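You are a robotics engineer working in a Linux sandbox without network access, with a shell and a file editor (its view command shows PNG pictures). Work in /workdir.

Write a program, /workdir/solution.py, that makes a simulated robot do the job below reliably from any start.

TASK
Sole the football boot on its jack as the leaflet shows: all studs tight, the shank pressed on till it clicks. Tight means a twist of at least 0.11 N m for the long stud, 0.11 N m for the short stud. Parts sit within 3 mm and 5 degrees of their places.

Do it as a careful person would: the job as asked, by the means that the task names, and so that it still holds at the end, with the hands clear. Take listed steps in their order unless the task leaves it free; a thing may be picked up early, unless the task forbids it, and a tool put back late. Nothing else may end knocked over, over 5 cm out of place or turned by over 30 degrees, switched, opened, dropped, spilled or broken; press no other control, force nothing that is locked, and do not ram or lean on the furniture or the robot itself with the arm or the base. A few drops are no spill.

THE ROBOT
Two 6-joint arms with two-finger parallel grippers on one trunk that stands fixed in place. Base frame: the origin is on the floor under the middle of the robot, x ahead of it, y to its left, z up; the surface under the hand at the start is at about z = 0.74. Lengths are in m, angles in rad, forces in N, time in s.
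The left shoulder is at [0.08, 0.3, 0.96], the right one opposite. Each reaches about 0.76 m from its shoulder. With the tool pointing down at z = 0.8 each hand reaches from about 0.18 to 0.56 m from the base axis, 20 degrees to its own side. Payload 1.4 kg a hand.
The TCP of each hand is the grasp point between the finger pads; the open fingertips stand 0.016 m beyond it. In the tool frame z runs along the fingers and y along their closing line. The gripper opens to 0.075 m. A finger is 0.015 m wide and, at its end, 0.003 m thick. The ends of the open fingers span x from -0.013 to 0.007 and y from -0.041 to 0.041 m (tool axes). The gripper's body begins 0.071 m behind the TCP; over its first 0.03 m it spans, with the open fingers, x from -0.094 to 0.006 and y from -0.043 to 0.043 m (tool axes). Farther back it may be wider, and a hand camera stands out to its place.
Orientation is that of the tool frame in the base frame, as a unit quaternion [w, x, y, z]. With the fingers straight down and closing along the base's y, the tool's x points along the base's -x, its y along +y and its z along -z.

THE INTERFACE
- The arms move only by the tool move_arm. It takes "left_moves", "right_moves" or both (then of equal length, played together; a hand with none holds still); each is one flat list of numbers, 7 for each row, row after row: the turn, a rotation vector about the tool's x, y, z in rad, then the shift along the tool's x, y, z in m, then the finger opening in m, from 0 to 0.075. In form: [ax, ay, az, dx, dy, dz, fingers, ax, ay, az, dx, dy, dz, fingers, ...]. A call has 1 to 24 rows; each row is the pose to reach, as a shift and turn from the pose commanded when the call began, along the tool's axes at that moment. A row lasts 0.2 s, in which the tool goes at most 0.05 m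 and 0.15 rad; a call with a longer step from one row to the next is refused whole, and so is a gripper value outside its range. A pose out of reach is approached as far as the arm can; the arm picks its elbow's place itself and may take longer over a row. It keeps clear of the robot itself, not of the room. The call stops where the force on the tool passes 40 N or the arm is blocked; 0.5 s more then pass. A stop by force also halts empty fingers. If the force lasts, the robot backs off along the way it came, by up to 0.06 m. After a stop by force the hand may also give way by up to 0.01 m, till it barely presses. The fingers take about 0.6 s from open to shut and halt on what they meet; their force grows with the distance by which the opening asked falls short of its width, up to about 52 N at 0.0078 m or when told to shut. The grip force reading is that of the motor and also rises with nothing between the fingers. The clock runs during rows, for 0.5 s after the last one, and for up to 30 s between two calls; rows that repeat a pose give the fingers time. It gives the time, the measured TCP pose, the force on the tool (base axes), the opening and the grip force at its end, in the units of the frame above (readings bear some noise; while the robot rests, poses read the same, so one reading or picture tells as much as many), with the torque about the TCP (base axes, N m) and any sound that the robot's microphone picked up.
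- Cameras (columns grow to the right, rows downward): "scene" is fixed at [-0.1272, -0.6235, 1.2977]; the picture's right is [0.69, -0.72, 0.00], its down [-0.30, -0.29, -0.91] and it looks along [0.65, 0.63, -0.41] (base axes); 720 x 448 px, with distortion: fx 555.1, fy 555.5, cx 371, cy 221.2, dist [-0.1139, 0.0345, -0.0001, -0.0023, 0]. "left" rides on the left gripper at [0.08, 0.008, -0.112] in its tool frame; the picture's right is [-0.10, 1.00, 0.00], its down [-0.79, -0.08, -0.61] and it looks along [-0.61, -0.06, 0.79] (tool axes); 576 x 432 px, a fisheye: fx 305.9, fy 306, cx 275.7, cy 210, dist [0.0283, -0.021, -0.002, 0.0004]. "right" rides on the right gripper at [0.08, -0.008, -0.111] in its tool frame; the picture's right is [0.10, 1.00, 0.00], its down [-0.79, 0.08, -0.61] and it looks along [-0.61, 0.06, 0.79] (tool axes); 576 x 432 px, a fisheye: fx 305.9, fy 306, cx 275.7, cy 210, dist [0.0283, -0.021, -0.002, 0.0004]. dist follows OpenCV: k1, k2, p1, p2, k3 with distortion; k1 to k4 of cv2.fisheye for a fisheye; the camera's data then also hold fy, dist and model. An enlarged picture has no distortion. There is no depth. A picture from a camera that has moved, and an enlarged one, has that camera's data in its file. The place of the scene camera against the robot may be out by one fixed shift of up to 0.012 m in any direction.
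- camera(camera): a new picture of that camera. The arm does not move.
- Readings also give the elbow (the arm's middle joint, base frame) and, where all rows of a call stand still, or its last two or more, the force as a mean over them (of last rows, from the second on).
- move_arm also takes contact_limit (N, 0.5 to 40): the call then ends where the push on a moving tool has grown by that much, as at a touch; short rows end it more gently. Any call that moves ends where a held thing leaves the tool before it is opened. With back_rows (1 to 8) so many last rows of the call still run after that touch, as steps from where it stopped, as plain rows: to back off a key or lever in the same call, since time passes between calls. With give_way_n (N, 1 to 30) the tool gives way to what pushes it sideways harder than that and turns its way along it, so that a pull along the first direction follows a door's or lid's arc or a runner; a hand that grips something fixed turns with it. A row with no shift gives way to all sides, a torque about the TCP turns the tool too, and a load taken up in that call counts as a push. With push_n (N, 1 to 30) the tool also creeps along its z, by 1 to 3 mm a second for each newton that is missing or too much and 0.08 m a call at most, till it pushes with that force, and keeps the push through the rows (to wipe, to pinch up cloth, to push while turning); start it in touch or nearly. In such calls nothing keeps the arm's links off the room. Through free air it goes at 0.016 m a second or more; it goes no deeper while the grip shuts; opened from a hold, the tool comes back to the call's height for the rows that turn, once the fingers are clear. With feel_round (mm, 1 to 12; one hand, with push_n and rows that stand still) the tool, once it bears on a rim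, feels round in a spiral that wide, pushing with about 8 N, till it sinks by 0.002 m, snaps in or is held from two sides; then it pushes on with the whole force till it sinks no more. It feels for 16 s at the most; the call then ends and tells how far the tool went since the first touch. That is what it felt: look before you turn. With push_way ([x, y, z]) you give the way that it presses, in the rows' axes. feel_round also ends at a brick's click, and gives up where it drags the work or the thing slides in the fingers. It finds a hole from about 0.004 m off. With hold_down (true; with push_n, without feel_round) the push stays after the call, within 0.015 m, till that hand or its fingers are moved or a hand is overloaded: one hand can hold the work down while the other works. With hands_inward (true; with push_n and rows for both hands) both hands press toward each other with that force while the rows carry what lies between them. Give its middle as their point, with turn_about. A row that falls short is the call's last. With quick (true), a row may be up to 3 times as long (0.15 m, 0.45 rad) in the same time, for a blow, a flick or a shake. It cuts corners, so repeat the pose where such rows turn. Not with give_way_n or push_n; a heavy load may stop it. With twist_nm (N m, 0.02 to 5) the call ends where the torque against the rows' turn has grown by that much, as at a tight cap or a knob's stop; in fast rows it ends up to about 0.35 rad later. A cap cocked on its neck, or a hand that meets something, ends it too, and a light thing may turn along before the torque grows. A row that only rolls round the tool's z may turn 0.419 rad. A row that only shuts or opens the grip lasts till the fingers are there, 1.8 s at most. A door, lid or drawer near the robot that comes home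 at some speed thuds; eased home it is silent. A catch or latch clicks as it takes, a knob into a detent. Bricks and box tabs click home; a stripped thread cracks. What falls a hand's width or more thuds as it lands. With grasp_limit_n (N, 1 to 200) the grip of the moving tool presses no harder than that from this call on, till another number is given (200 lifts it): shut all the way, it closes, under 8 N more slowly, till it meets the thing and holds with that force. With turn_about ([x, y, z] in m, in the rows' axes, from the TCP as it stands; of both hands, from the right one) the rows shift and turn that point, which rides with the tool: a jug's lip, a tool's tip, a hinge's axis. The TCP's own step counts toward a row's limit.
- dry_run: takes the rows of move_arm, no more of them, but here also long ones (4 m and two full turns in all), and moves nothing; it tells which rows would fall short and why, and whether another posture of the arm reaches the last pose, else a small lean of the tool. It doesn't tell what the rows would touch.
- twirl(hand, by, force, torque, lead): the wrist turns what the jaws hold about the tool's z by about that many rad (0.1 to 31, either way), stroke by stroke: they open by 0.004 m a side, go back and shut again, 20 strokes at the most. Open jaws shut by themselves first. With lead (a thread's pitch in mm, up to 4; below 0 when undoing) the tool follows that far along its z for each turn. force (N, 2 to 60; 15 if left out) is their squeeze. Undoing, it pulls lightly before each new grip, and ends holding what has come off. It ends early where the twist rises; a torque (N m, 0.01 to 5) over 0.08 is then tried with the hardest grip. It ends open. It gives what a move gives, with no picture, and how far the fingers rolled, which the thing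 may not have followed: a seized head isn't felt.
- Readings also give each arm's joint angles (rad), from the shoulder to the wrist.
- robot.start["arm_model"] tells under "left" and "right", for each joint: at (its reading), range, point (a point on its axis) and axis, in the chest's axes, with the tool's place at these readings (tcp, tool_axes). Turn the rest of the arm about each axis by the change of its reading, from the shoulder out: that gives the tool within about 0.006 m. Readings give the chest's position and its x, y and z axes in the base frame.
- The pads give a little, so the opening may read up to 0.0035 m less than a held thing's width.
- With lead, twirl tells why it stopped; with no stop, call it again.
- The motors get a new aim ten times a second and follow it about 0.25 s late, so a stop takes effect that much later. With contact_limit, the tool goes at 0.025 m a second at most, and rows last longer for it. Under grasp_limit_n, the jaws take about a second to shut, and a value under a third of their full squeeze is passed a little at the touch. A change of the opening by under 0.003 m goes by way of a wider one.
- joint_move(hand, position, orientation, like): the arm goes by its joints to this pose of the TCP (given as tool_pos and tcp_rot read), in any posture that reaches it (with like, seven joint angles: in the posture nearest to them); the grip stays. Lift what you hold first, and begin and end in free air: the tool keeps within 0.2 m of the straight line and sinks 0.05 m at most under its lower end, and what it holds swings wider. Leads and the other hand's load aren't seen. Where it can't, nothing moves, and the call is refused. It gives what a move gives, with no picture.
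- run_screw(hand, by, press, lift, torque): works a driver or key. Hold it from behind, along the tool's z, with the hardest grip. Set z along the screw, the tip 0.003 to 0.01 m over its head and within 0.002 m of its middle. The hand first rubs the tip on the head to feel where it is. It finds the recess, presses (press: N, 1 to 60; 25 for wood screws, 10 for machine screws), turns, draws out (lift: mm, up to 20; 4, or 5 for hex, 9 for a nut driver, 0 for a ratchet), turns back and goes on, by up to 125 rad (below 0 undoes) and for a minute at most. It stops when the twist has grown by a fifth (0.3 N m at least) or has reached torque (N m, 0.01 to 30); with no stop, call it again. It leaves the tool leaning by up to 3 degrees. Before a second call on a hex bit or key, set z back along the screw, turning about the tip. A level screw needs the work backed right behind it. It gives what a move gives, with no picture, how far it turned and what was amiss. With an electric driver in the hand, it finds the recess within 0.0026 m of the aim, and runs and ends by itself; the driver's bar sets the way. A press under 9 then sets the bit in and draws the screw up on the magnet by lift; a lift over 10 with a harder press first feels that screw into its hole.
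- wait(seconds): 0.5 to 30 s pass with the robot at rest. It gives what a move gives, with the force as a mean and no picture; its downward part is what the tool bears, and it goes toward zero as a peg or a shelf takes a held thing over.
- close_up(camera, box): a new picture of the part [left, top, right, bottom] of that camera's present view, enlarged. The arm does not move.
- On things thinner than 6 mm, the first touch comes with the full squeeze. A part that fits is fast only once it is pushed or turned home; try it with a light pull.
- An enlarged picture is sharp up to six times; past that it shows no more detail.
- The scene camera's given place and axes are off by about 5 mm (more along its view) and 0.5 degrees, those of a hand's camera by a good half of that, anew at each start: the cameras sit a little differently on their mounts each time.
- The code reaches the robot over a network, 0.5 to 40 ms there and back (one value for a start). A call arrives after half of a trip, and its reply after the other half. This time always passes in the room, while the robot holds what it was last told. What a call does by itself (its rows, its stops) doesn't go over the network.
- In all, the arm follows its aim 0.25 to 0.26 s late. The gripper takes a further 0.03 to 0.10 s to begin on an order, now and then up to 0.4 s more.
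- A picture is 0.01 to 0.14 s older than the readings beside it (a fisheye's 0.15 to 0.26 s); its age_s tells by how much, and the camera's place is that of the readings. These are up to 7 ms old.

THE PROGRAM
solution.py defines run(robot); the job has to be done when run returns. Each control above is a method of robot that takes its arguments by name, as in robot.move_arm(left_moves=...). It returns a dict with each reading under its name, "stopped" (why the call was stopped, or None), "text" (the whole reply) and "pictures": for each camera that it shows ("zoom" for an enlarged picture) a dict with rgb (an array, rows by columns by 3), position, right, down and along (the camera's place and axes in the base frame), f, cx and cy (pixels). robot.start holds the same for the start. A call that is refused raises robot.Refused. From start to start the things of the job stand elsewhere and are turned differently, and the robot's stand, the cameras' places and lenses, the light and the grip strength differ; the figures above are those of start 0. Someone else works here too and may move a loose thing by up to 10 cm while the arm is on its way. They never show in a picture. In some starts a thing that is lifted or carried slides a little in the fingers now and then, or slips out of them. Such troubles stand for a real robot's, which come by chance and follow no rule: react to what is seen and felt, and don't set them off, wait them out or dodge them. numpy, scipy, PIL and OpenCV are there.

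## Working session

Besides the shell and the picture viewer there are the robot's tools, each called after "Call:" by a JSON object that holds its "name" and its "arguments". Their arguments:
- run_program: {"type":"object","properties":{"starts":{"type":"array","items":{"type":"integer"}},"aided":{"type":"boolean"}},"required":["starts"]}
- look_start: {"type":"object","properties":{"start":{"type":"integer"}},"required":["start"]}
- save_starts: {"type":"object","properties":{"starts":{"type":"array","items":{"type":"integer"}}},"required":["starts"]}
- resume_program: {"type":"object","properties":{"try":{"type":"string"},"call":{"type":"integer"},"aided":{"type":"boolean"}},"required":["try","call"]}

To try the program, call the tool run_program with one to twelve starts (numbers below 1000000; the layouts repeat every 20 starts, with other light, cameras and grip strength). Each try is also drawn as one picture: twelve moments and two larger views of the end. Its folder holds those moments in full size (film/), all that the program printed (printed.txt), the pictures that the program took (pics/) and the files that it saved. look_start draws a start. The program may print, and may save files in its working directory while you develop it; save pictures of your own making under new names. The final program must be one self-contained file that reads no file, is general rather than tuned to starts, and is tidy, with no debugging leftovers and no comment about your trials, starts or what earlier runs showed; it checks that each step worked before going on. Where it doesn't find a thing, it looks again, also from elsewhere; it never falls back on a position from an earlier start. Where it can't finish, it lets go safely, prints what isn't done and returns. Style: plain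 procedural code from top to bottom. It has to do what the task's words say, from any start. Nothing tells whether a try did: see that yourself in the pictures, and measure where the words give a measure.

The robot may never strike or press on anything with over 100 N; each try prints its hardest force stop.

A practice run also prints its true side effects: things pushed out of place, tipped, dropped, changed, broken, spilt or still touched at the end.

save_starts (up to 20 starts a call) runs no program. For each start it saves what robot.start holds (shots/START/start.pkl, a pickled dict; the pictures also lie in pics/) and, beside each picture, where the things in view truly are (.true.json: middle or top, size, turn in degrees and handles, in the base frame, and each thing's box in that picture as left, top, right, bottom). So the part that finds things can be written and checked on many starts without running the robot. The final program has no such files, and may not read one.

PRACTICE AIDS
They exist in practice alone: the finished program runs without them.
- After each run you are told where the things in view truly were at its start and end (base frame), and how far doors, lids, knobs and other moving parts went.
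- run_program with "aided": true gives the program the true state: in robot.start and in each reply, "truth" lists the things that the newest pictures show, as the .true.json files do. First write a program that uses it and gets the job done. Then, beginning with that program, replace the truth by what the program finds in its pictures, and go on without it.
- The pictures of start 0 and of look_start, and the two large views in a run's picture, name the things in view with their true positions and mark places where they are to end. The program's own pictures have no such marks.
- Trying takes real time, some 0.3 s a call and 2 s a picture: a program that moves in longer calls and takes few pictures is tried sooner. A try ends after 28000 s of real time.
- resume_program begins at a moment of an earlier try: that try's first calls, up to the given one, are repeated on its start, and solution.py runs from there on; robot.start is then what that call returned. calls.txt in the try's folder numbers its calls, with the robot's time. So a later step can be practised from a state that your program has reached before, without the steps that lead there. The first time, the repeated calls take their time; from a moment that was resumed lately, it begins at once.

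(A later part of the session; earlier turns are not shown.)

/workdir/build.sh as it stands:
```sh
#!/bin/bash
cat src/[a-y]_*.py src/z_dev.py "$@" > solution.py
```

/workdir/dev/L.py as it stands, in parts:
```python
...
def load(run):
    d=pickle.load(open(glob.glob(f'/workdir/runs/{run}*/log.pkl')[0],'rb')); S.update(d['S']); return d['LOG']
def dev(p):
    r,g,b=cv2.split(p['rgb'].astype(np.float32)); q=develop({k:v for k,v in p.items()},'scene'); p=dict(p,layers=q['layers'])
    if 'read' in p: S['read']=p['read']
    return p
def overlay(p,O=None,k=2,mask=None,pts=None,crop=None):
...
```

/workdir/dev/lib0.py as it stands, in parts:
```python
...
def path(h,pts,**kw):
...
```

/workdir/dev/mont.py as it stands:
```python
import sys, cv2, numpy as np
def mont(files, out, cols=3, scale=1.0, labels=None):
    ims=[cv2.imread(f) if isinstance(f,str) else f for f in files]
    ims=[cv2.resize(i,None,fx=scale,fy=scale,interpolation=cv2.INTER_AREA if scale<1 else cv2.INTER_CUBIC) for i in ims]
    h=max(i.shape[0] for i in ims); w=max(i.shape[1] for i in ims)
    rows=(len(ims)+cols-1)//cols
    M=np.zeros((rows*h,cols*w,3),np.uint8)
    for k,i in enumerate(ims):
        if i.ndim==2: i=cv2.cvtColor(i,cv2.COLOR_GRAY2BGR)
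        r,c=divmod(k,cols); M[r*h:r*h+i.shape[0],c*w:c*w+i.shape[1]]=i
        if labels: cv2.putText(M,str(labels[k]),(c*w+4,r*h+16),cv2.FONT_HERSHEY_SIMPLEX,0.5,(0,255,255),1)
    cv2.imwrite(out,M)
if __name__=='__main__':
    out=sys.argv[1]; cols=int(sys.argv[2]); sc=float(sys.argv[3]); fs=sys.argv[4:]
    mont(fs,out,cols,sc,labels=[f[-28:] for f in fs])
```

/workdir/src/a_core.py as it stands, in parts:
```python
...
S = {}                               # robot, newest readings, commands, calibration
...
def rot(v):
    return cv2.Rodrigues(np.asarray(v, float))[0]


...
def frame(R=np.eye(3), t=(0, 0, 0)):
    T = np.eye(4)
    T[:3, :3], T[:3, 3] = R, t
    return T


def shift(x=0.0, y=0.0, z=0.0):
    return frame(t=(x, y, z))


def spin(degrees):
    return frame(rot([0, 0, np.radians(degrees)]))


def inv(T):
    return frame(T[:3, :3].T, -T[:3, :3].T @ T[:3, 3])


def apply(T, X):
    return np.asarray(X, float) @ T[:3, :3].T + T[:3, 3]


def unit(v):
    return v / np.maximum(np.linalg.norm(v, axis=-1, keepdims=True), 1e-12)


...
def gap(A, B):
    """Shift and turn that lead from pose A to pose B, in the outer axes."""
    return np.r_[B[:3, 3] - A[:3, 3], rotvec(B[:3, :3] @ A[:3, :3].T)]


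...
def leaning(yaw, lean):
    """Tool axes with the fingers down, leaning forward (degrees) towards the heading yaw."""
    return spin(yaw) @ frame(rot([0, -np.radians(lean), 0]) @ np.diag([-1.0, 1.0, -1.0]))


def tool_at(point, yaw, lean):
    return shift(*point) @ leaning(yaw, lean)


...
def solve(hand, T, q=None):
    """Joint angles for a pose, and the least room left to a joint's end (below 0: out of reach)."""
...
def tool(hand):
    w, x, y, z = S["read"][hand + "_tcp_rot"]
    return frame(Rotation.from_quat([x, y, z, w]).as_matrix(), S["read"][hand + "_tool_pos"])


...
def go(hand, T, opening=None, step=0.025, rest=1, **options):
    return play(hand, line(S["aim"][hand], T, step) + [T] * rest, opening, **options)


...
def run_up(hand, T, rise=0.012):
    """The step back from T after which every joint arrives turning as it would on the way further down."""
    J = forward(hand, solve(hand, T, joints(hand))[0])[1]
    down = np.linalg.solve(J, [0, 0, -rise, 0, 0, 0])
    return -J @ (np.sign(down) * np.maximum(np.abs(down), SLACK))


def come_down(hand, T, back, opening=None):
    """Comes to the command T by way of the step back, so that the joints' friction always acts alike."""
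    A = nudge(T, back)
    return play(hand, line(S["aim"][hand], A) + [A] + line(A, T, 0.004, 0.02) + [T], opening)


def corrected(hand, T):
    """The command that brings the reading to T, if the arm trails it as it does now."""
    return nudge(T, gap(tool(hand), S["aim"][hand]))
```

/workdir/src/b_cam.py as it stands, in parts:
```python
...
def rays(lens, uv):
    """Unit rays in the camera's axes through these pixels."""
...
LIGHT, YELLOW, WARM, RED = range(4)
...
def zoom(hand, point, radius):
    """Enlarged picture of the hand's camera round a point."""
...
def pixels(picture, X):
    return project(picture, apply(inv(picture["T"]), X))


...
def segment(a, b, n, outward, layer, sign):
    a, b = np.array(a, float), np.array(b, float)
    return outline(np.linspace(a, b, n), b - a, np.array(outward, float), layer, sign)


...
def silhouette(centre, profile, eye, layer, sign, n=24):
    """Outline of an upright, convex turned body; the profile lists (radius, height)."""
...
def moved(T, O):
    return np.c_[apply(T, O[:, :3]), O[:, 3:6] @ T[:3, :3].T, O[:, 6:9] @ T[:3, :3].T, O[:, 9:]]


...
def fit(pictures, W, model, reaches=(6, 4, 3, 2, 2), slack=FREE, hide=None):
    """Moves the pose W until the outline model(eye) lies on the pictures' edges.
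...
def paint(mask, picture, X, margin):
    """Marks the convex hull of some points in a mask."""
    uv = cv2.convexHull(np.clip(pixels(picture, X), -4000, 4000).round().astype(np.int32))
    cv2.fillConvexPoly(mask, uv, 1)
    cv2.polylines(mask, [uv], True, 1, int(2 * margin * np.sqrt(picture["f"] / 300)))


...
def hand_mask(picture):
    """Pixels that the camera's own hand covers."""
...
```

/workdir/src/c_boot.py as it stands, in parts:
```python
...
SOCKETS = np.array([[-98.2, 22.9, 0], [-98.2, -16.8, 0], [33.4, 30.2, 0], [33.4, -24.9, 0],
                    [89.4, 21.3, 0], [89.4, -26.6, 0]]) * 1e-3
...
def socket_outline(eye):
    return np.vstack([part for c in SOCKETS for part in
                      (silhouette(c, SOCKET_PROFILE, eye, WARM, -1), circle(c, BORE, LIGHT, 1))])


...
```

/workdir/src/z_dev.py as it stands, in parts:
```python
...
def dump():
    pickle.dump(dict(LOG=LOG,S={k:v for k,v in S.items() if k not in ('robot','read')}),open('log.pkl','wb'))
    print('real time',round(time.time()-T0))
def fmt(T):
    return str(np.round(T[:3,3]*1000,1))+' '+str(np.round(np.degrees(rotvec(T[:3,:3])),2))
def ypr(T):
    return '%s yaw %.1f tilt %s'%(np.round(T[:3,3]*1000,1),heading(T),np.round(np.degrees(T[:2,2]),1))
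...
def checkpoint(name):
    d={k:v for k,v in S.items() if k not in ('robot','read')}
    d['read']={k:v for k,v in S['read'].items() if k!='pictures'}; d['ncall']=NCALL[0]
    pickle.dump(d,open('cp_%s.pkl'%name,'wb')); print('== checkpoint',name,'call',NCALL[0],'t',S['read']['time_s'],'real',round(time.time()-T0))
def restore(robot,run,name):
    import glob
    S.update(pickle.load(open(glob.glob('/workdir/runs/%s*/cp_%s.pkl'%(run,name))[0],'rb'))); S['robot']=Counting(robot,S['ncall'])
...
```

View /workdir/dev/m1.png

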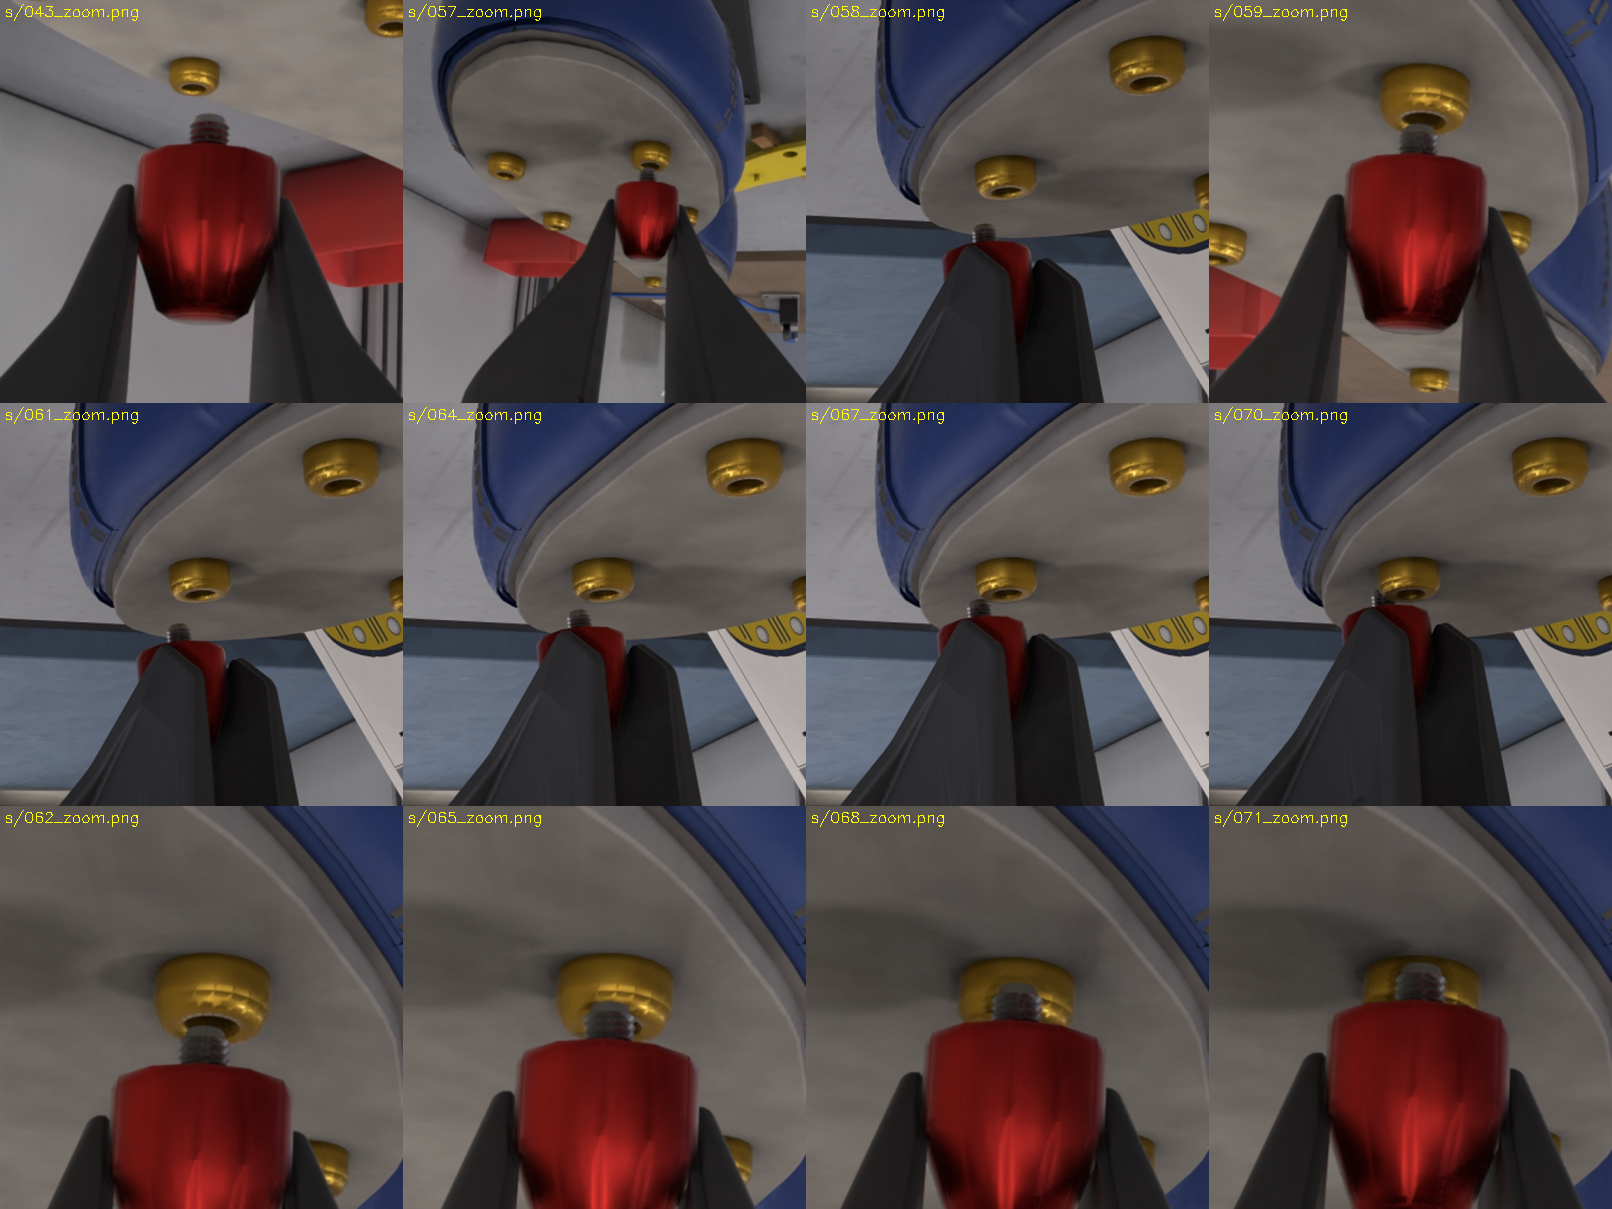

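```bash
cd /workdir && cat > dev/a5.py <<'EOF'
exec(open('/workdir/dev/L.py').read())
LOG=[dev(p) for p in load('009')]
for i,p in enumerate(LOG): print(i,p['camera'],round(p['f']),end=' | ')
print()
pl=[LOG[2],LOG[9]]; pr=[LOG[8],LOG[10]]
WL=shift(.539,.085,.91)@spin(-89)
WL,sh,cov=fit([LOG[2]],WL,socket_outline,(10,8,6,4,3,2,2),hide=hand_mask); print(ypr(WL),sh)
WL,sh,cov=fit(pl,WL,socket_outline,hide=hand_mask); print(ypr(WL),sh,np.sqrt(np.diag(cov))*1000)
WR=shift(.5376,.0853,.898)@frame(rot(np.radians([-1.9,.6,0])))@spin(-88.4)
WR,sh,cov=fit(pr,WR,socket_outline,hide=hand_mask); print(ypr(WR),sh)
ims=[overlay(p,moved(W,socket_outline(apply(inv(W),p['T'][:3,3]))),1.3) for p,W in [(pl[0],WL),(pl[1],WL),(pr[0],WR),(pr[1],WR)]]
mont(ims,'dev/m1.png',2)
pickle.dump((WL,WR),open('/tmp/w.pkl','wb'))
EOF
python3 dev/a5.py
```

```text
0 right 306 | 1 right 1655 | 2 left 306 | 3 right 306 | 4 right 740 | 5 left 2117 | 6 right 734 | 7 left 2114 | 8 right 735 | 9 left 2114 | 10 right 1642 | 11 left 2114 | 12 right 2096 | 13 left 2114 | 14 right 2100 | 15 left 2114 | 16 right 2093 | 17 left 2114 | 18 right 2103 | 19 left 2114 | 20 right 2086 | 
[538.5  86.  908.5] yaw -89.7 tilt [-0.4 -0.7] 0.7310606060606061
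[539.4  85.9 908.4] yaw -89.3 tilt [-0.3 -0.6] 0.7430939226519337 [0.23096838 0.20828437 0.15224452 2.88879837 1.22798011 1.68778519]
[537.4  85.1 898.2] yaw -88.4 tilt [0.6 1.9] 0.8491803278688524
```

View /workdir/dev/m1.png

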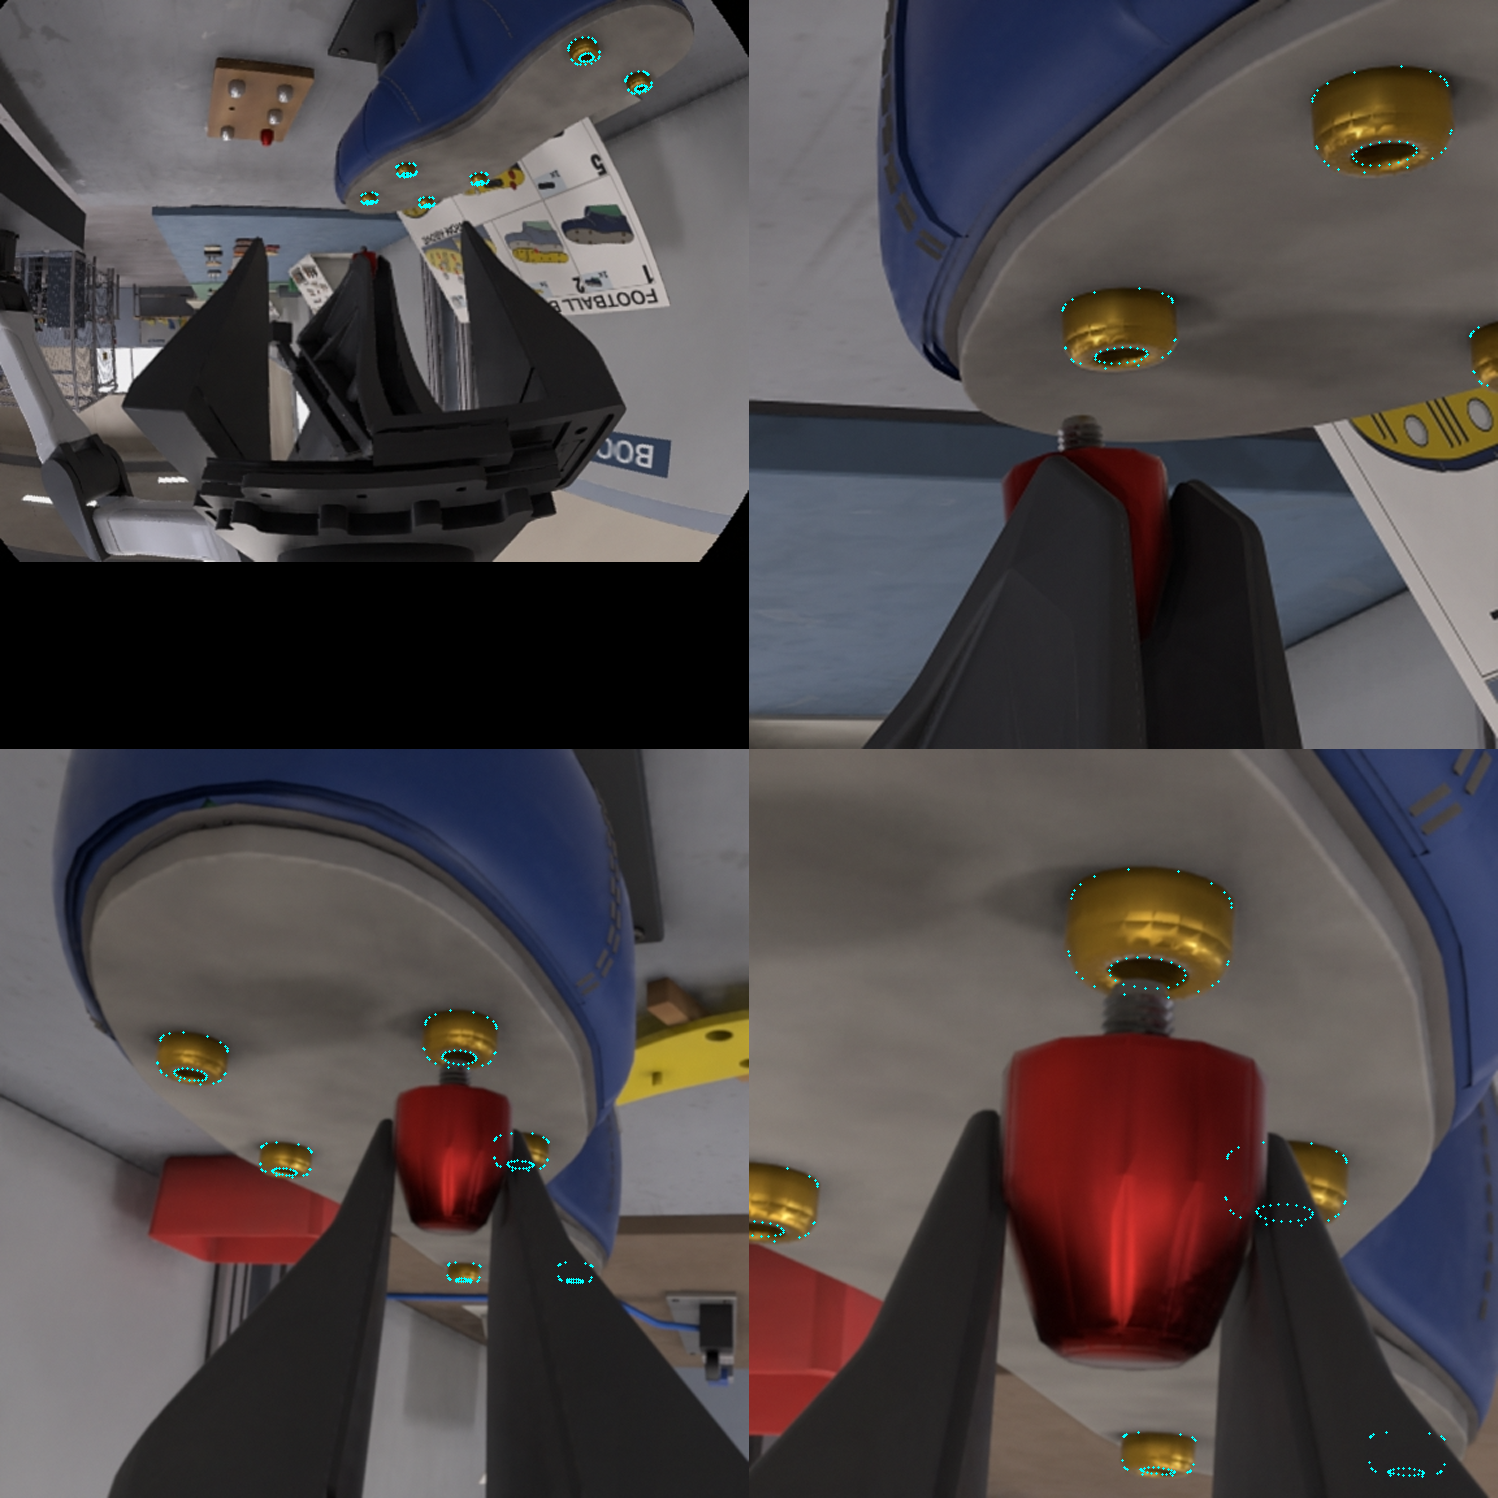

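```bash
cd /workdir && cat > dev/a6.py <<'EOF'
exec(open('/workdir/dev/L.py').read())
from scipy.optimize import least_squares
LOG=[dev(p) for p in load('009')]
WL,WR=pickle.load(open('/tmp/w.pkl','rb'))
pl=dict(LOG[9]); pr=dict(LOG[10]); pl['T']=inv(WL)@pl['T']; toolR=inv(WR)@pr['tool']; pr['T']=inv(WR)@pr['T']
def tri(a,b):
    A=0;B=0
    for p,uv in ((pl,a),(pr,b)):
        d=p['T'][:3,:3]@rays(p,np.array(uv)); P=np.eye(3)-np.outer(d,d); A=A+P; B=B+P@p['T'][:3,3]
    X=np.linalg.solve(A,B); return X,pixels(pl,X)-a,pixels(pr,X)-b
k=1.3
for name,a,b in [('spigot',((1080-749)/k,421/k),((1138-749)/k,(995-749)/k)),('corner+',((1058-749)/k,457/k),((1274-749)/k,(1133-749)/k)),('corner-',((1187-749)/k,480/k),((988-749)/k,(1110-749)/k))]:
    X,e1,e2=tri(a,b); print(name,(X-SOCKETS[5])*1000,e1,e2,'tool',apply(inv(toolR),X)*1000,'dist',np.linalg.norm(X-pr['T'][:3,3]),np.linalg.norm(X-pl['T'][:3,3]))
    if name=='spigot': tip=X
def model(v,eye):
    R,h1,r2,h2,r3,h3=v
    O=[silhouette(np.zeros(3),np.array([(R,0),(R,h1),(r2,h2),(r3,h3)]),eye,RED,-1,48)]
    a=unit(np.cross(eye,[0,0,1]))
    for s in (-1,1):
        O.append(segment(s*a*R+[0,0,.0005],s*a*R+[0,0,h1-.0005],8,s*a,RED,-1))
        O.append(segment(s*a*R+[0,0,h1],s*a*r2+[0,0,h2],8,s*a,RED,-1))
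        O.append(segment(s*a*.0024+[0,0,-.0035],s*a*.0024+[0,0,-.0048],8,s*a,LIGHT,0))
    return np.vstack(O)
ims=[]
for sc in (.95,1):
    v=np.array([8.85,9,5.5,17.8,4.2,19])*1e-3*sc
    W,sh,cov=fit([pr],shift(*tip+[0,0,.006]),lambda e:model(v,e),slack=(.005,.005,.005,.03,.03,1e-5)); print(sc,(W[:3,3]-SOCKETS[5])*1000,sh,apply(inv(toolR),W[:3,3])*1000)
    ims+=[overlay(p,moved(W,model(v,apply(inv(W),p['T'][:3,3]))),1.5,crop=(pixels(p,apply(W,[0,0,.006])),170)) for p in (pl,pr)]
mont(ims,'dev/m1.png',4)
EOF
python3 dev/a6.py
```

```text
spigot [ 7.61022484 -1.82174538  4.95551925] [0.61482448 0.54711268] [ 0.9290658  -0.92398239] tool [14.76153862 -0.0018029  16.17442902] dist 0.14442138242365724 0.2933596352071515
corner+ [-2.5219295  -8.87587938 11.66493235] [-1.82002583 -1.61763091] [-2.54591     2.48426611] tool [ 5.09331539 10.17511113 15.54716302] dist 0.14944402279231556 0.27996997557854425
corner- [ 5.34496821  9.03162926 11.65505181] [0.8509383  0.99321898] [ 1.26643051 -1.58046701] tool [ 5.90875268 -9.35086656 14.74822601] dist 0.14723678875624718 0.29368128662696663
0.95 [ 7.42748202 -1.85008862 11.1176664 ] 0.625 [10.70361114  0.12129924 11.53499736]
1 [1.14459432 0.01876026 8.69801461] 0.6145833333333334 [ 7.21575895  0.54468694 17.57466776]
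```

View /workdir/dev/m1.png

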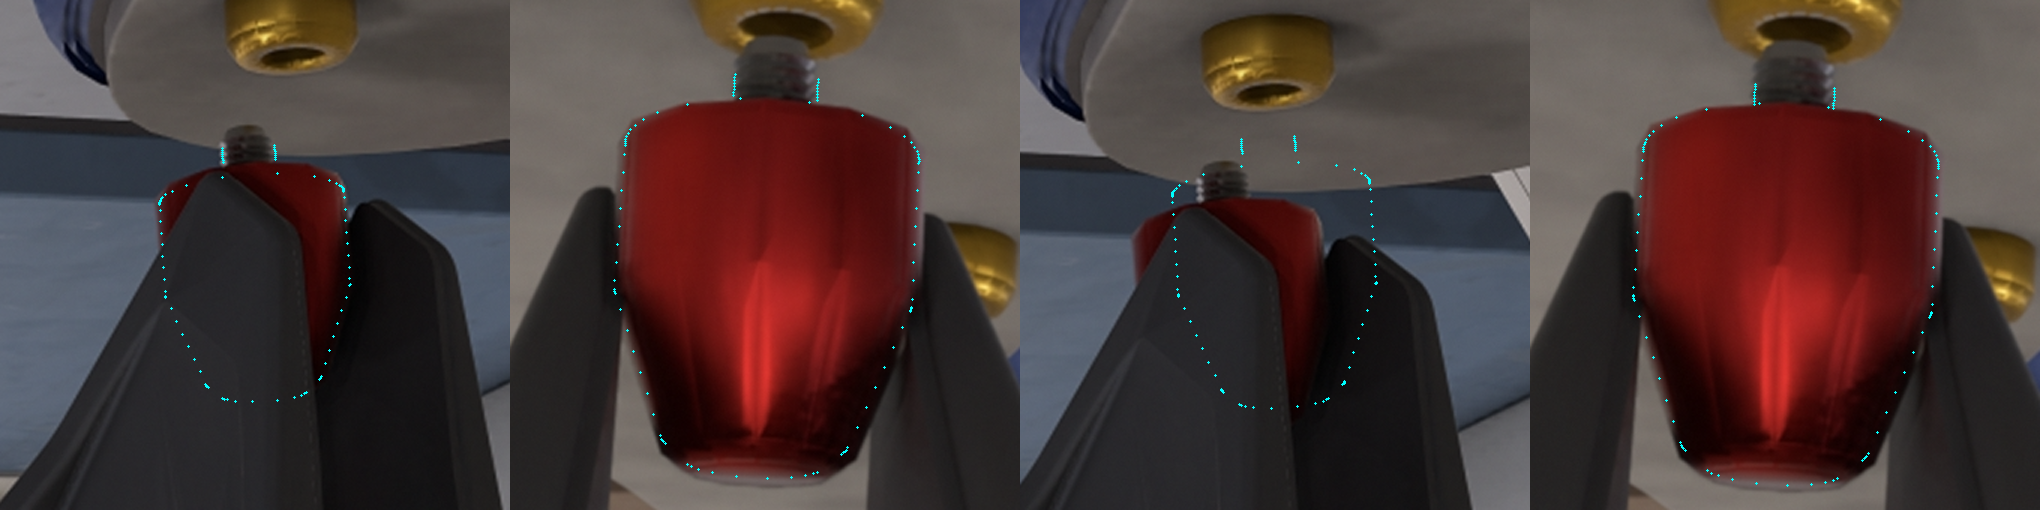

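```bash
cd /workdir && cat > dev/e6h.py <<'EOF'
CORNER=np.array([0.006,0,0.0157])
def corner_at(P,yaw,lean): return tool_at(P,yaw,lean)@shift(*-CORNER)
LONG=np.array([(8.45,0),(8.45,8.6),(5.25,17),(4.,18.1)])*1e-3
def stud_outline(eye):
    O=[silhouette(np.zeros(3),LONG,eye,RED,-1,48)]
    a=unit(np.cross(eye,[0,0,1]))
    for s in (-1,1):
        O.append(segment(s*a*LONG[0,0]+[0,0,.0005],s*a*LONG[0,0]+[0,0,.008],5,s*a,RED,-1))
        O.append(segment(s*a*.008+[0,0,.0098],s*a*.0056+[0,0,.016],5,s*a,RED,-1))
    return np.vstack(O)
def see_boot(hand,W):
    p=zoom(hand,apply(W,[.045,0,0]),.07)
    W,sh,cov=fit([p],W,socket_outline,(8,6,4,3,2,2),hide=hand_mask)
    print(' boot',hand,ypr(W),round(sh,2),np.round(np.sqrt(np.diag(cov))[:5]*1000,2))
    return W
def rel(p,W): return dict(p,T=inv(W)@p['T'])
def see_both(h,W,WL,G,k=5):
    K=W@shift(*SOCKETS[k]); KL=WL@shift(*SOCKETS[k])
    ps=[rel(zoom(h,K[:3,3]+[0,0,.008],.025),K),rel(zoom('left',KL[:3,3]+[0,0,.008],.025),KL)]
    X,sh,cov=fit(ps,inv(K)@tool(h)@G,stud_outline,slack=(.005,.005,.005,.05,.05,1e-5))
    print(' stud',ypr(X),round(sh,2),'G',fmt(inv(tool(h))@K@X))
    return inv(tool(h))@K@X
EOF
cat > dev/e6.py <<'EOF'
def run(robot):
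    restore(robot,'009','hover'); h='right'; yaw=70; lean=40
    WL,W=pickle.load(open('/tmp/w.pkl','rb')) if False else (shift(.5394,.0859,.9084)@frame(rot(np.radians([.6,-.3,0])))@spin(-89.3),shift(.5374,.0851,.8982)@frame(rot(np.radians([-1.9,.6,0])))@spin(-88.4))
    G=frame(inv(leaning(0,40))[:3,:3],[.0107,0.0001,.0115])
    def goal(W,z,yaw=70): return W@shift(*SOCKETS[5])@shift(z=z)@spin(yaw+90)@inv(G)
    G=see_both(h,W,WL,G)
    T=goal(W,.009); back=run_up(h,T)
    for k in range(3):
        come_down(h,corrected(h,T),back)
        W=see_boot(h,W); G=see_both(h,W,WL,G); T=goal(W,.009); m=gap(T,tool(h)); print('miss',np.round(m*1000,1))
        if np.linalg.norm(m[:2])<.0004: break
    S['W']=W; S['G']=G; S['WL']=WL
    checkpoint('hover')
    for k in range(5):
        go(h,W@shift(z=-.002)@inv(W)@S['aim'][h]); print(np.round(apply(inv(W@shift(*SOCKETS[5])),(tool(h)@G)[:3,3])*1000,1))
        see_both(h,W,WL,G)
    checkpoint('in')
    dump()
EOF
./build.sh dev/e6h.py dev/e6.py
```

```text
(no output)
```

Call:
{"name": "resume_program", "arguments": {"try": "009_start0", "call": 51}}

```text
start 0: the program ran to its end; ended at 56 s after 29 calls; force stops 0; side effects: fb stud0 is still touched; picture: runs/010_start0/film.png
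truly, at the start (base frame, m): sole plate middle [0.556, 0.372, 0.761], turned 24.0 degrees; long stud middle [0.414, -0.147, 0.76], turned -93.0 degrees; long stud middle [0.461, -0.2, 0.76], turned -93.0 degrees; short stud middle [0.417, -0.097, 0.758], turned -93.0 degrees; short stud middle [0.411, -0.197, 0.758], turned -93.0 degrees; short stud middle [0.467, -0.1, 0.758], turned -93.0 degrees; short stud middle [0.464, -0.15, 0.758], turned -93.0 degrees; shank middle [0.595, -0.109, 0.744], turned -58.0 degrees; stud holder middle [0.439, -0.149, 0.747], turned -93.0 degrees; plate rest middle [0.552, 0.373, 0.747], turned 24.0 degrees; football boot middle [0.538, 0.087, 0.833], turned -90.0 degrees; leaflet middle [0.788, -0.168, 0.873], turned -91.0 degrees
truly, at the end (base frame, m): sole plate middle [0.556, 0.372, 0.761], turned 24.0 degrees; long stud middle [0.514, -0.002, 0.92], turned -44.0 degrees; long stud middle [0.461, -0.199, 0.76], turned -93.0 degrees; short stud middle [0.415, -0.097, 0.758], turned -93.0 degrees; short stud middle [0.411, -0.197, 0.758], turned -92.0 degrees; short stud middle [0.465, -0.1, 0.758], turned -93.0 degrees; short stud middle [0.463, -0.15, 0.758], turned -92.0 degrees; shank middle [0.595, -0.109, 0.744], turned -58.0 degrees; football boot middle [0.538, 0.087, 0.833], turned -90.0 degrees; stud holder middle [0.438, -0.149, 0.747], turned -92.0 degrees; leaflet middle [0.788, -0.168, 0.873], turned -91.0 degrees; plate rest middle [0.552, 0.373, 0.747], turned 24.0 degrees
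 stud [ 7.5 -1.9 11. ] yaw 159.8 tilt [-1.4  1.7] 0.58 G [12.3 -0.9 11.7] [   0.34 -138.44    0.93]
r t=45.6 err [-0.9  1.4  4.1] lag [-4  6  5 -6 -3  1] F [-2.1, 0.1, 0.5] T [-0.01, 0.02, -0.01] w 0.016 52.1
 boot right [542.2  90.3 895.8] yaw -88.7 tilt [0.4 0.5] 0.42 [0.68 0.29 0.26 3.21 1.54]
 stud [ 1.9 -5.6 13.4] yaw 160.2 tilt [-0.5 -0. ] 0.33 G [11.7 -0.7 12.5] [   0.43 -139.74    1.13]
miss [-5.5 -1.9  4.4 -7.9 -0.8  3.3]
r t=48.0 err [-1.4  2.1  4.9] lag [-5 11 -2  0 -2  4] F [-1.2, 0.1, 0.4] T [-0.01, 0.02, 0.02] w 0.0159 51.6
 boot right [540.5  82.9 898.2] yaw -88.8 tilt [0.5 2. ] 0.82 [0.29 0.16 0.13 2.18 1.14]
 stud [-7.1  1.3  5.7] yaw 160.4 tilt [ 0.4 -0.1] 0.62 G [12.2 -0.5 11.7] [   0.39 -138.49    1.07]
miss [ 1.1  6.9 -3.6  6.7 -0.6  7. ]
r t=50.6 err [0.2 1.1 5.3] lag [-3  7  6 -4 -4  5] F [0.1, 0.3, 0.0] T [-0.02, 0.01, 0.0] w 0.0159 52.3
 boot right [540.   82.8 898.1] yaw -88.7 tilt [0.7 1.9] 0.83 [0.32 0.18 0.15 2.24 1.31]
 stud [0.8 2.  9.3] yaw 159.7 tilt [-0.6 -0.4] 0.62 G [12.1 -0.6 11.9] [   0.29 -138.15    0.81]
miss [  1.9  -0.5   0.3 -10.2  -7.2  -4.2]
== checkpoint hover call 65 t 50.6 real 50
r t=51.6 err [-0.4  0.5  4.1] lag [-3 10 -2 -1 -7  3] F [-3.1, -1.4, -0.7] T [-0.01, -0.03, 0.0] w 0.0159 51.6
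[1.4 1.3 6.2]
 stud [1.4 1.5 6.2] yaw 159.6 tilt [ 0.2 -0.3] 0.57 G [12.1 -0.7 11.9] [   0.43 -138.99    1.17]
r t=52.6 err [-0.3  0.7  6.1] lag [-3 11  2 -5 -5  3] F [0.4, 0.8, 2.1] T [-0.08, 0.01, -0.05] w 0.0159 52.0
[1.2 1.4 6.2]
 stud [1.2 1.5 6.2] yaw 159.6 tilt [-0.1 -0. ] 0.6 G [12.  -0.7 11.9] [   0.5  -138.49    1.36]
r t=53.5 err [0.6 1.6 8.3] lag [-1 12  7 -4  3  3] F [0.5, 0.3, 1.5] T [-0.05, 0.06, 0.0] w 0.0159 51.9
[0.2 2.3 6.4]
 stud [0.  2.5 6.1] yaw 159.8 tilt [ 1.  -0.6] 0.52 G [12.1 -0.7 12.3] [   0.43 -139.17    1.16]
r t=54.5 err [1.7 2.3 9.8] lag [-1 15  4  5  4  0] F [1.7, 1.6, 2.6] T [-0.03, 0.04, 0.0] w 0.0159 52.2
[-0.5  3.5  6. ]
 stud [-0.8  3.5  6.1] yaw 159.6 tilt [ 1.4 -1. ] 0.54 G [11.8 -0.5 12. ] [   0.43 -139.25    1.17]
r t=55.5 err [ 2.2  2.9 11.7] lag [-1 18  4  9  6 -1] F [1.7, 0.5, 2.8] T [-0.05, 0.01, -0.01] w 0.0159 52.0
[-1.   4.1  5.9]
 stud [-1.1  4.3  6.2] yaw 159.7 tilt [ 1.9 -1.6] 0.52 G [11.8 -0.7 11.8] [   0.31 -139.59    0.83]
== checkpoint in call 80 t 55.5 real 76
real time 76
```

```bash
cd /workdir && sed -i 's/silhouette(c, SOCKET_PROFILE, eye, WARM, -1)/silhouette(c, SOCKET_PROFILE, eye, YELLOW, -1)/' src/c_boot.py && cat > dev/e7.py <<'EOF'
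def run(robot):
    restore(robot,'010','hover'); h='right'; yaw=70; lean=40
    W,G,WL=S['W'],S['G'],S['WL']; K=W@shift(*SOCKETS[5])
    def at(): return apply(inv(K),(tool(h)@G)[:3,3])
    def step(d): go(h,shift(*K[:3,:3]@d)@S['aim'][h]); print('   at',np.round(at()*1000,1))
    step(np.array([-.001,-.002,-.004]))
    for k in range(8):
        e=at()
        if e[2]<.0054: break
        step(np.r_[-e[:2],-.0005])
    G=see_both(h,W,WL,G)
    for k in range(3):
        step(np.array([0,0,-.002])); G=see_both(h,W,WL,G)
    S['G']=G
    checkpoint('in')
    for k in range(4):
        D=K@spin(-20)@inv(K)
        go(h,D@S['aim'][h]); print('   at',np.round(at()*1000,1)); see_both(h,W,WL,G)
    checkpoint('turned')
    dump()
EOF
./build.sh dev/e6h.py dev/e7.py
```

```text
(no output)
```

Call:
{"name": "resume_program", "arguments": {"try": "010_start0", "call": 65}}

```text
start 0: the program ran to its end; ended at 68 s after 32 calls; force stops 0; side effects: fb stud0 is still touched; picture: runs/011_start0/film.png
truly, at the start (base frame, m): sole plate middle [0.556, 0.372, 0.761], turned 24.0 degrees; long stud middle [0.414, -0.147, 0.76], turned -93.0 degrees; long stud middle [0.461, -0.2, 0.76], turned -93.0 degrees; short stud middle [0.417, -0.097, 0.758], turned -93.0 degrees; short stud middle [0.411, -0.197, 0.758], turned -93.0 degrees; short stud middle [0.467, -0.1, 0.758], turned -93.0 degrees; short stud middle [0.464, -0.15, 0.758], turned -93.0 degrees; shank middle [0.595, -0.109, 0.744], turned -58.0 degrees; stud holder middle [0.439, -0.149, 0.747], turned -93.0 degrees; plate rest middle [0.552, 0.373, 0.747], turned 24.0 degrees; football boot middle [0.538, 0.087, 0.833], turned -90.0 degrees; leaflet middle [0.788, -0.168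, 0.873], turned -91.0 degrees
truly, at the end (base frame, m): sole plate middle [0.556, 0.372, 0.761], turned 24.0 degrees; long stud middle [0.514, 0.004, 0.915], turned -124.0 degrees; long stud middle [0.461, -0.199, 0.76], turned -93.0 degrees; short stud middle [0.415, -0.097, 0.758], turned -93.0 degrees; short stud middle [0.411, -0.197, 0.758], turned -92.0 degrees; short stud middle [0.465, -0.1, 0.758], turned -93.0 degrees; short stud middle [0.463, -0.15, 0.758], turned -92.0 degrees; shank middle [0.595, -0.109, 0.744], turned -58.0 degrees; football boot middle [0.538, 0.087, 0.833], turned -90.0 degrees; stud holder middle [0.438, -0.149, 0.747], turned -92.0 degrees; leaflet middle [0.788, -0.168, 0.873], turned -91.0 degrees; plate rest middle [0.552, 0.373, 0.747], turned 24.0 degrees
9] T [-0.04, 0.0, -0.03] w 0.016 51.8
   at [-0.4  0.5  6. ]
r t=55.2 err [3.  2.1 8. ] lag [-2  9  8  6 -2  5] F [4.0, 2.0, 3.2] T [-0.1, 0.02, 0.0] w 0.016 52.1
   at [-1.   0.4  6.2]
r t=56.2 err [4.  2.  8.2] lag [ 0 10  6 13 -1  5] F [2.0, 1.3, 2.6] T [-0.07, 0.01, -0.01] w 0.016 51.9
   at [0.  1.1 5.8]
r t=57.1 err [4.8 2.3 8.7] lag [ 0 12  1 21  0  4] F [2.1, -0.2, 3.2] T [-0.05, 0.0, 0.01] w 0.016 52.0
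   at [-0.2  0.8  5.8]
r t=58.0 err [5.7 2.5 9.1] lag [ 0  8 10 16  0  4] F [1.7, 0.5, 1.5] T [-0.06, -0.01, 0.01] w 0.016 51.7
   at [-0.2  0.8  5.8]
r t=58.9 err [6.5 2.7 9.5] lag [ 1  7 12 17  2  6] F [1.3, 0.7, 1.7] T [-0.04, 0.02, -0.01] w 0.016 51.9
   at [-0.2  0.9  5.7]
 stud [-0.7  0.9  5.8] yaw 159.7 tilt [ 3.2 -2.6] 0.51 G [11.7 -0.4 12.2] [   0.37 -141.18    0.95]
r t=59.9 err [ 6.1  3.3 11.4] lag [ 0 10 13 15  1  5] F [2.3, 1.7, 3.0] T [-0.04, 0.01, 0.01] w 0.016 52.2
   at [-1.2  0.5  5.7]
 stud [-0.8  0.8  5.6] yaw 159.7 tilt [ 4.2 -2.8] 0.49 G [12.  -0.8 12. ] [   0.46 -142.07    1.19]
r t=60.9 err [ 6.2  3.2 13.3] lag [ 0 12 16 12  1  4] F [2.8, 0.1, 4.5] T [-0.08, 0.03, -0.07] w 0.016 51.6
   at [-0.7  0.9  5.5]
 stud [-0.9  1.1  5.6] yaw 159.7 tilt [ 4.6 -3. ] 0.51 G [11.8 -0.9 12.1] [   0.47 -142.41    1.2 ]
r t=61.8 err [ 6.4  3.4 15.2] lag [ 0 14 20  9  1  4] F [4.0, 1.1, 5.1] T [-0.08, 0.03, -0.01] w 0.016 52.0
   at [-1.   1.2  5.5]
 stud [-1.1  1.1  5.6] yaw 159.7 tilt [ 4.7 -3.4] 0.52 G [11.6 -0.8 12.1] [   0.39 -142.59    0.97]
== checkpoint in call 85 t 61.8 real 48
r t=63.4 err [ 7.   2.3 14.8] lag [ 7 11 22  5 14  8] F [1.1, -0.7, 2.9] T [0.02, 0.02, 0.05] w 0.016 52.2
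   at [-2.3  1.4  5.1]
 stud [-2.4  1.2  5.3] yaw 140.0 tilt [ 5.4 -4.5] 0.39 G [11.6 -0.7 12. ] [   0.51 -143.54    1.28]
r t=65.0 err [ 7.8  1.5 15. ] lag [ 6 17  9 22  2  3] F [-1.7, -2.4, 1.8] T [0.04, -0.07, 0.07] w 0.016 51.9
   at [-3.5  2.7  5.3]
 stud [-4.   2.9  5.1] yaw 119.3 tilt [ 3.8 -4.7] 0.4 G [11.4 -0.5 12.5] [   0.65 -142.      1.74]
r t=66.6 err [ 5.7  2.2 10.8] lag [ 4 14  2 24  3  6] F [-0.9, -2.0, 0.0] T [0.06, -0.06, 0.06] w 0.016 52.1
   at [-6.1  1.5  1.1]
 stud [-6.7  1.5  1.1] yaw 99.5 tilt [ 2.1 -4.4] 0.42 G [11.6 -0.2 12.2] [   0.47 -141.5     1.25]
r t=68.2 err [ 4.6  0.9 12.8] lag [ 4 16 12  6 -1  6] F [-1.9, -2.5, 1.3] T [0.03, 0.0, 0.04] w 0.016 52.6
   at [-6.  2.  3.]
 stud [-7.2  1.5  3.8] yaw 79.3 tilt [-0.2 -5.7] 0.4 G [11.7  0.4 11.1] [   0.14 -143.17    0.22]
== checkpoint turned call 97 t 68.2 real 73
real time 73
```

```bash
cd /workdir && head -12 runs/011_start0/printed.txt; python3 - <<'EOF'
import glob,sys,cv2
sys.path.insert(0,'dev')
from mont import mont
f=sorted(glob.glob('runs/011_start0/pics/*zoom.png'))
print(len(f))
sel=[f[0],f[6],f[8],f[10],f[1],f[7],f[9],f[11]]
mont([cv2.imread(x)[60:400,100:480] for x in sel],'dev/m1.png',4,1.1,labels=[x[-14:] for x in sel])
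EOF
```

```text
r t=51.6 err [0.9 0.7 6.2] lag [-2 10  3  0 -3  4] F [2.1, 0.8, 2.9] T [-0.08, -0.01, 0.0] w 0.016 52.1
   at [0.2 0.6 6.2]
r t=52.5 err [1.5 0.7 6.6] lag [-1 12 -1  5 -2  5] F [2.2, 0.2, 2.5] T [-0.09, 0.0, -0.01] w 0.016 52.1
   at [0.  0.7 6.1]
r t=53.4 err [2.2 0.7 7. ] lag [ 0  9  6  1 -2  6] F [2.0, 0.6, 2.3] T [-0.1, 0.05, 0.01] w 0.016 52.3
   at [0.  0.7 6.1]
r t=54.3 err [2.7 1.  7.4] lag [ 0 11  3  7 -1  6] F [1.9, 0.9, 1.9] T [-0.04, 0.0, -0.03] w 0.016 51.8
   at [-0.4  0.5  6. ]
r t=55.2 err [3.  2.1 8. ] lag [-2  9  8  6 -2  5] F [4.0, 2.0, 3.2] T [-0.1, 0.02, 0.0] w 0.016 52.1
   at [-1.   0.4  6.2]
r t=56.2 err [4.  2.  8.2] lag [ 0 10  6 13 -1  5] F [2.0, 1.3, 2.6] T [-0.07, 0.01, -0.01] w 0.016 51.9
   at [0.  1.1 5.8]
17
```

View /workdir/dev/m1.png

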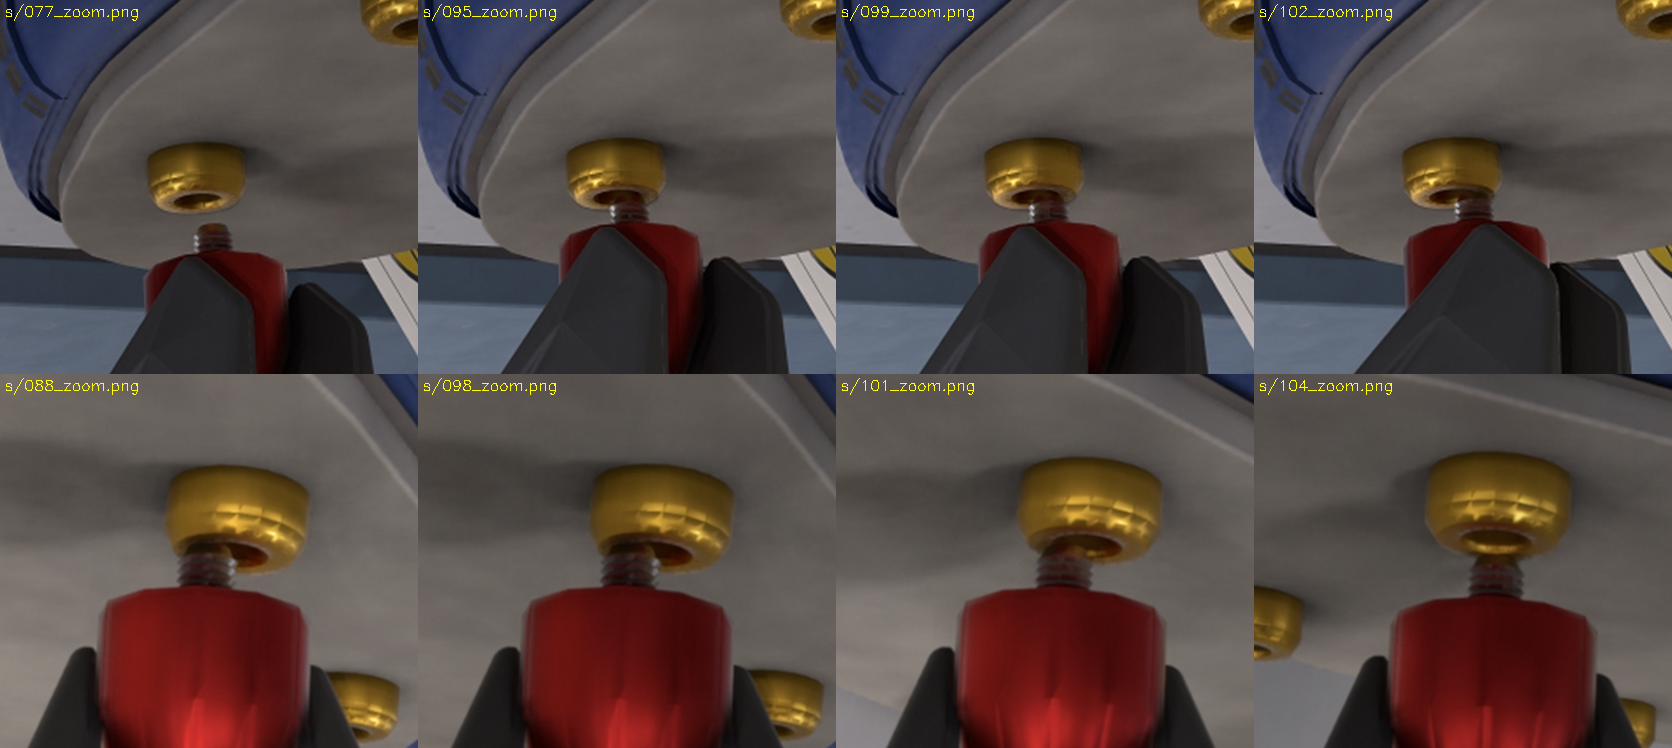

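```bash
cd /workdir && cat >> dev/e6h.py <<'EOF'
def measure(h,both=True):
    W=S['W']; p=zoom(h,apply(W,SOCKETS[5])+[0,0,.005],.06)
    def hide(p):
        m=hand_mask(p); paint(m,p,apply(p['tool']@S['G'],[(x,y,z) for x in(-.009,.009) for y in (-.009,.009) for z in (0,.019)]),1); return m
    W,sh,cov=fit([p],W,socket_outline,(10,8,6,4,3,2,2),slack=(.005,.005,.005,.03,.03,.03),hide=hide); S['W']=W
    K=W@shift(*SOCKETS[5]); KL=S['WL']@shift(*SOCKETS[5]); ps=[rel(p,K)]
    X0=inv(K)@tool(h)@S['G']
    if both:
        ps.append(rel(zoom('left',KL[:3,3]+[0,0,.008],.025),KL))
        X,s2,cov=fit(ps,X0,stud_outline,slack=(.005,.005,.005,.02,.02,1e-5))
    else: X=X0; s2=0
    print('  boot',ypr(W),round(sh,2),'| by G',np.round(X0[:3,3]*1000,1),'| stud',ypr(X),round(s2,2),'tip',np.round(apply(X,[0,0,-.006])*1000,1))
    return X
EOF
cat > dev/e7.py <<'EOF'
def run(robot):
    restore(robot,'010','hover'); h='right'; yaw=70; lean=40
    def K(): return S['W']@shift(*SOCKETS[5])
    def step(d): go(h,shift(*K()[:3,:3]@d)@S['aim'][h])
    back=run_up(h,tool(h))
    for k in range(6):
        X=measure(h); tip=apply(X,[0,0,-.006])
        if tip[2]<-.0007: break
        come_down(h,shift(*K()[:3,:3]@np.r_[-tip[:2],-.0045 if k==0 else 0])@S['aim'][h],back)
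    for k in range(3):
        step(np.array([0,0,-.002])); measure(h)
    checkpoint('in')
    for k in range(4):
        D=K()@spin(-20)@inv(K())
        go(h,D@S['aim'][h]); measure(h)
    checkpoint('turned')
    dump()
EOF
./build.sh dev/e6h.py dev/e7.py
```

```text
(no output)
```

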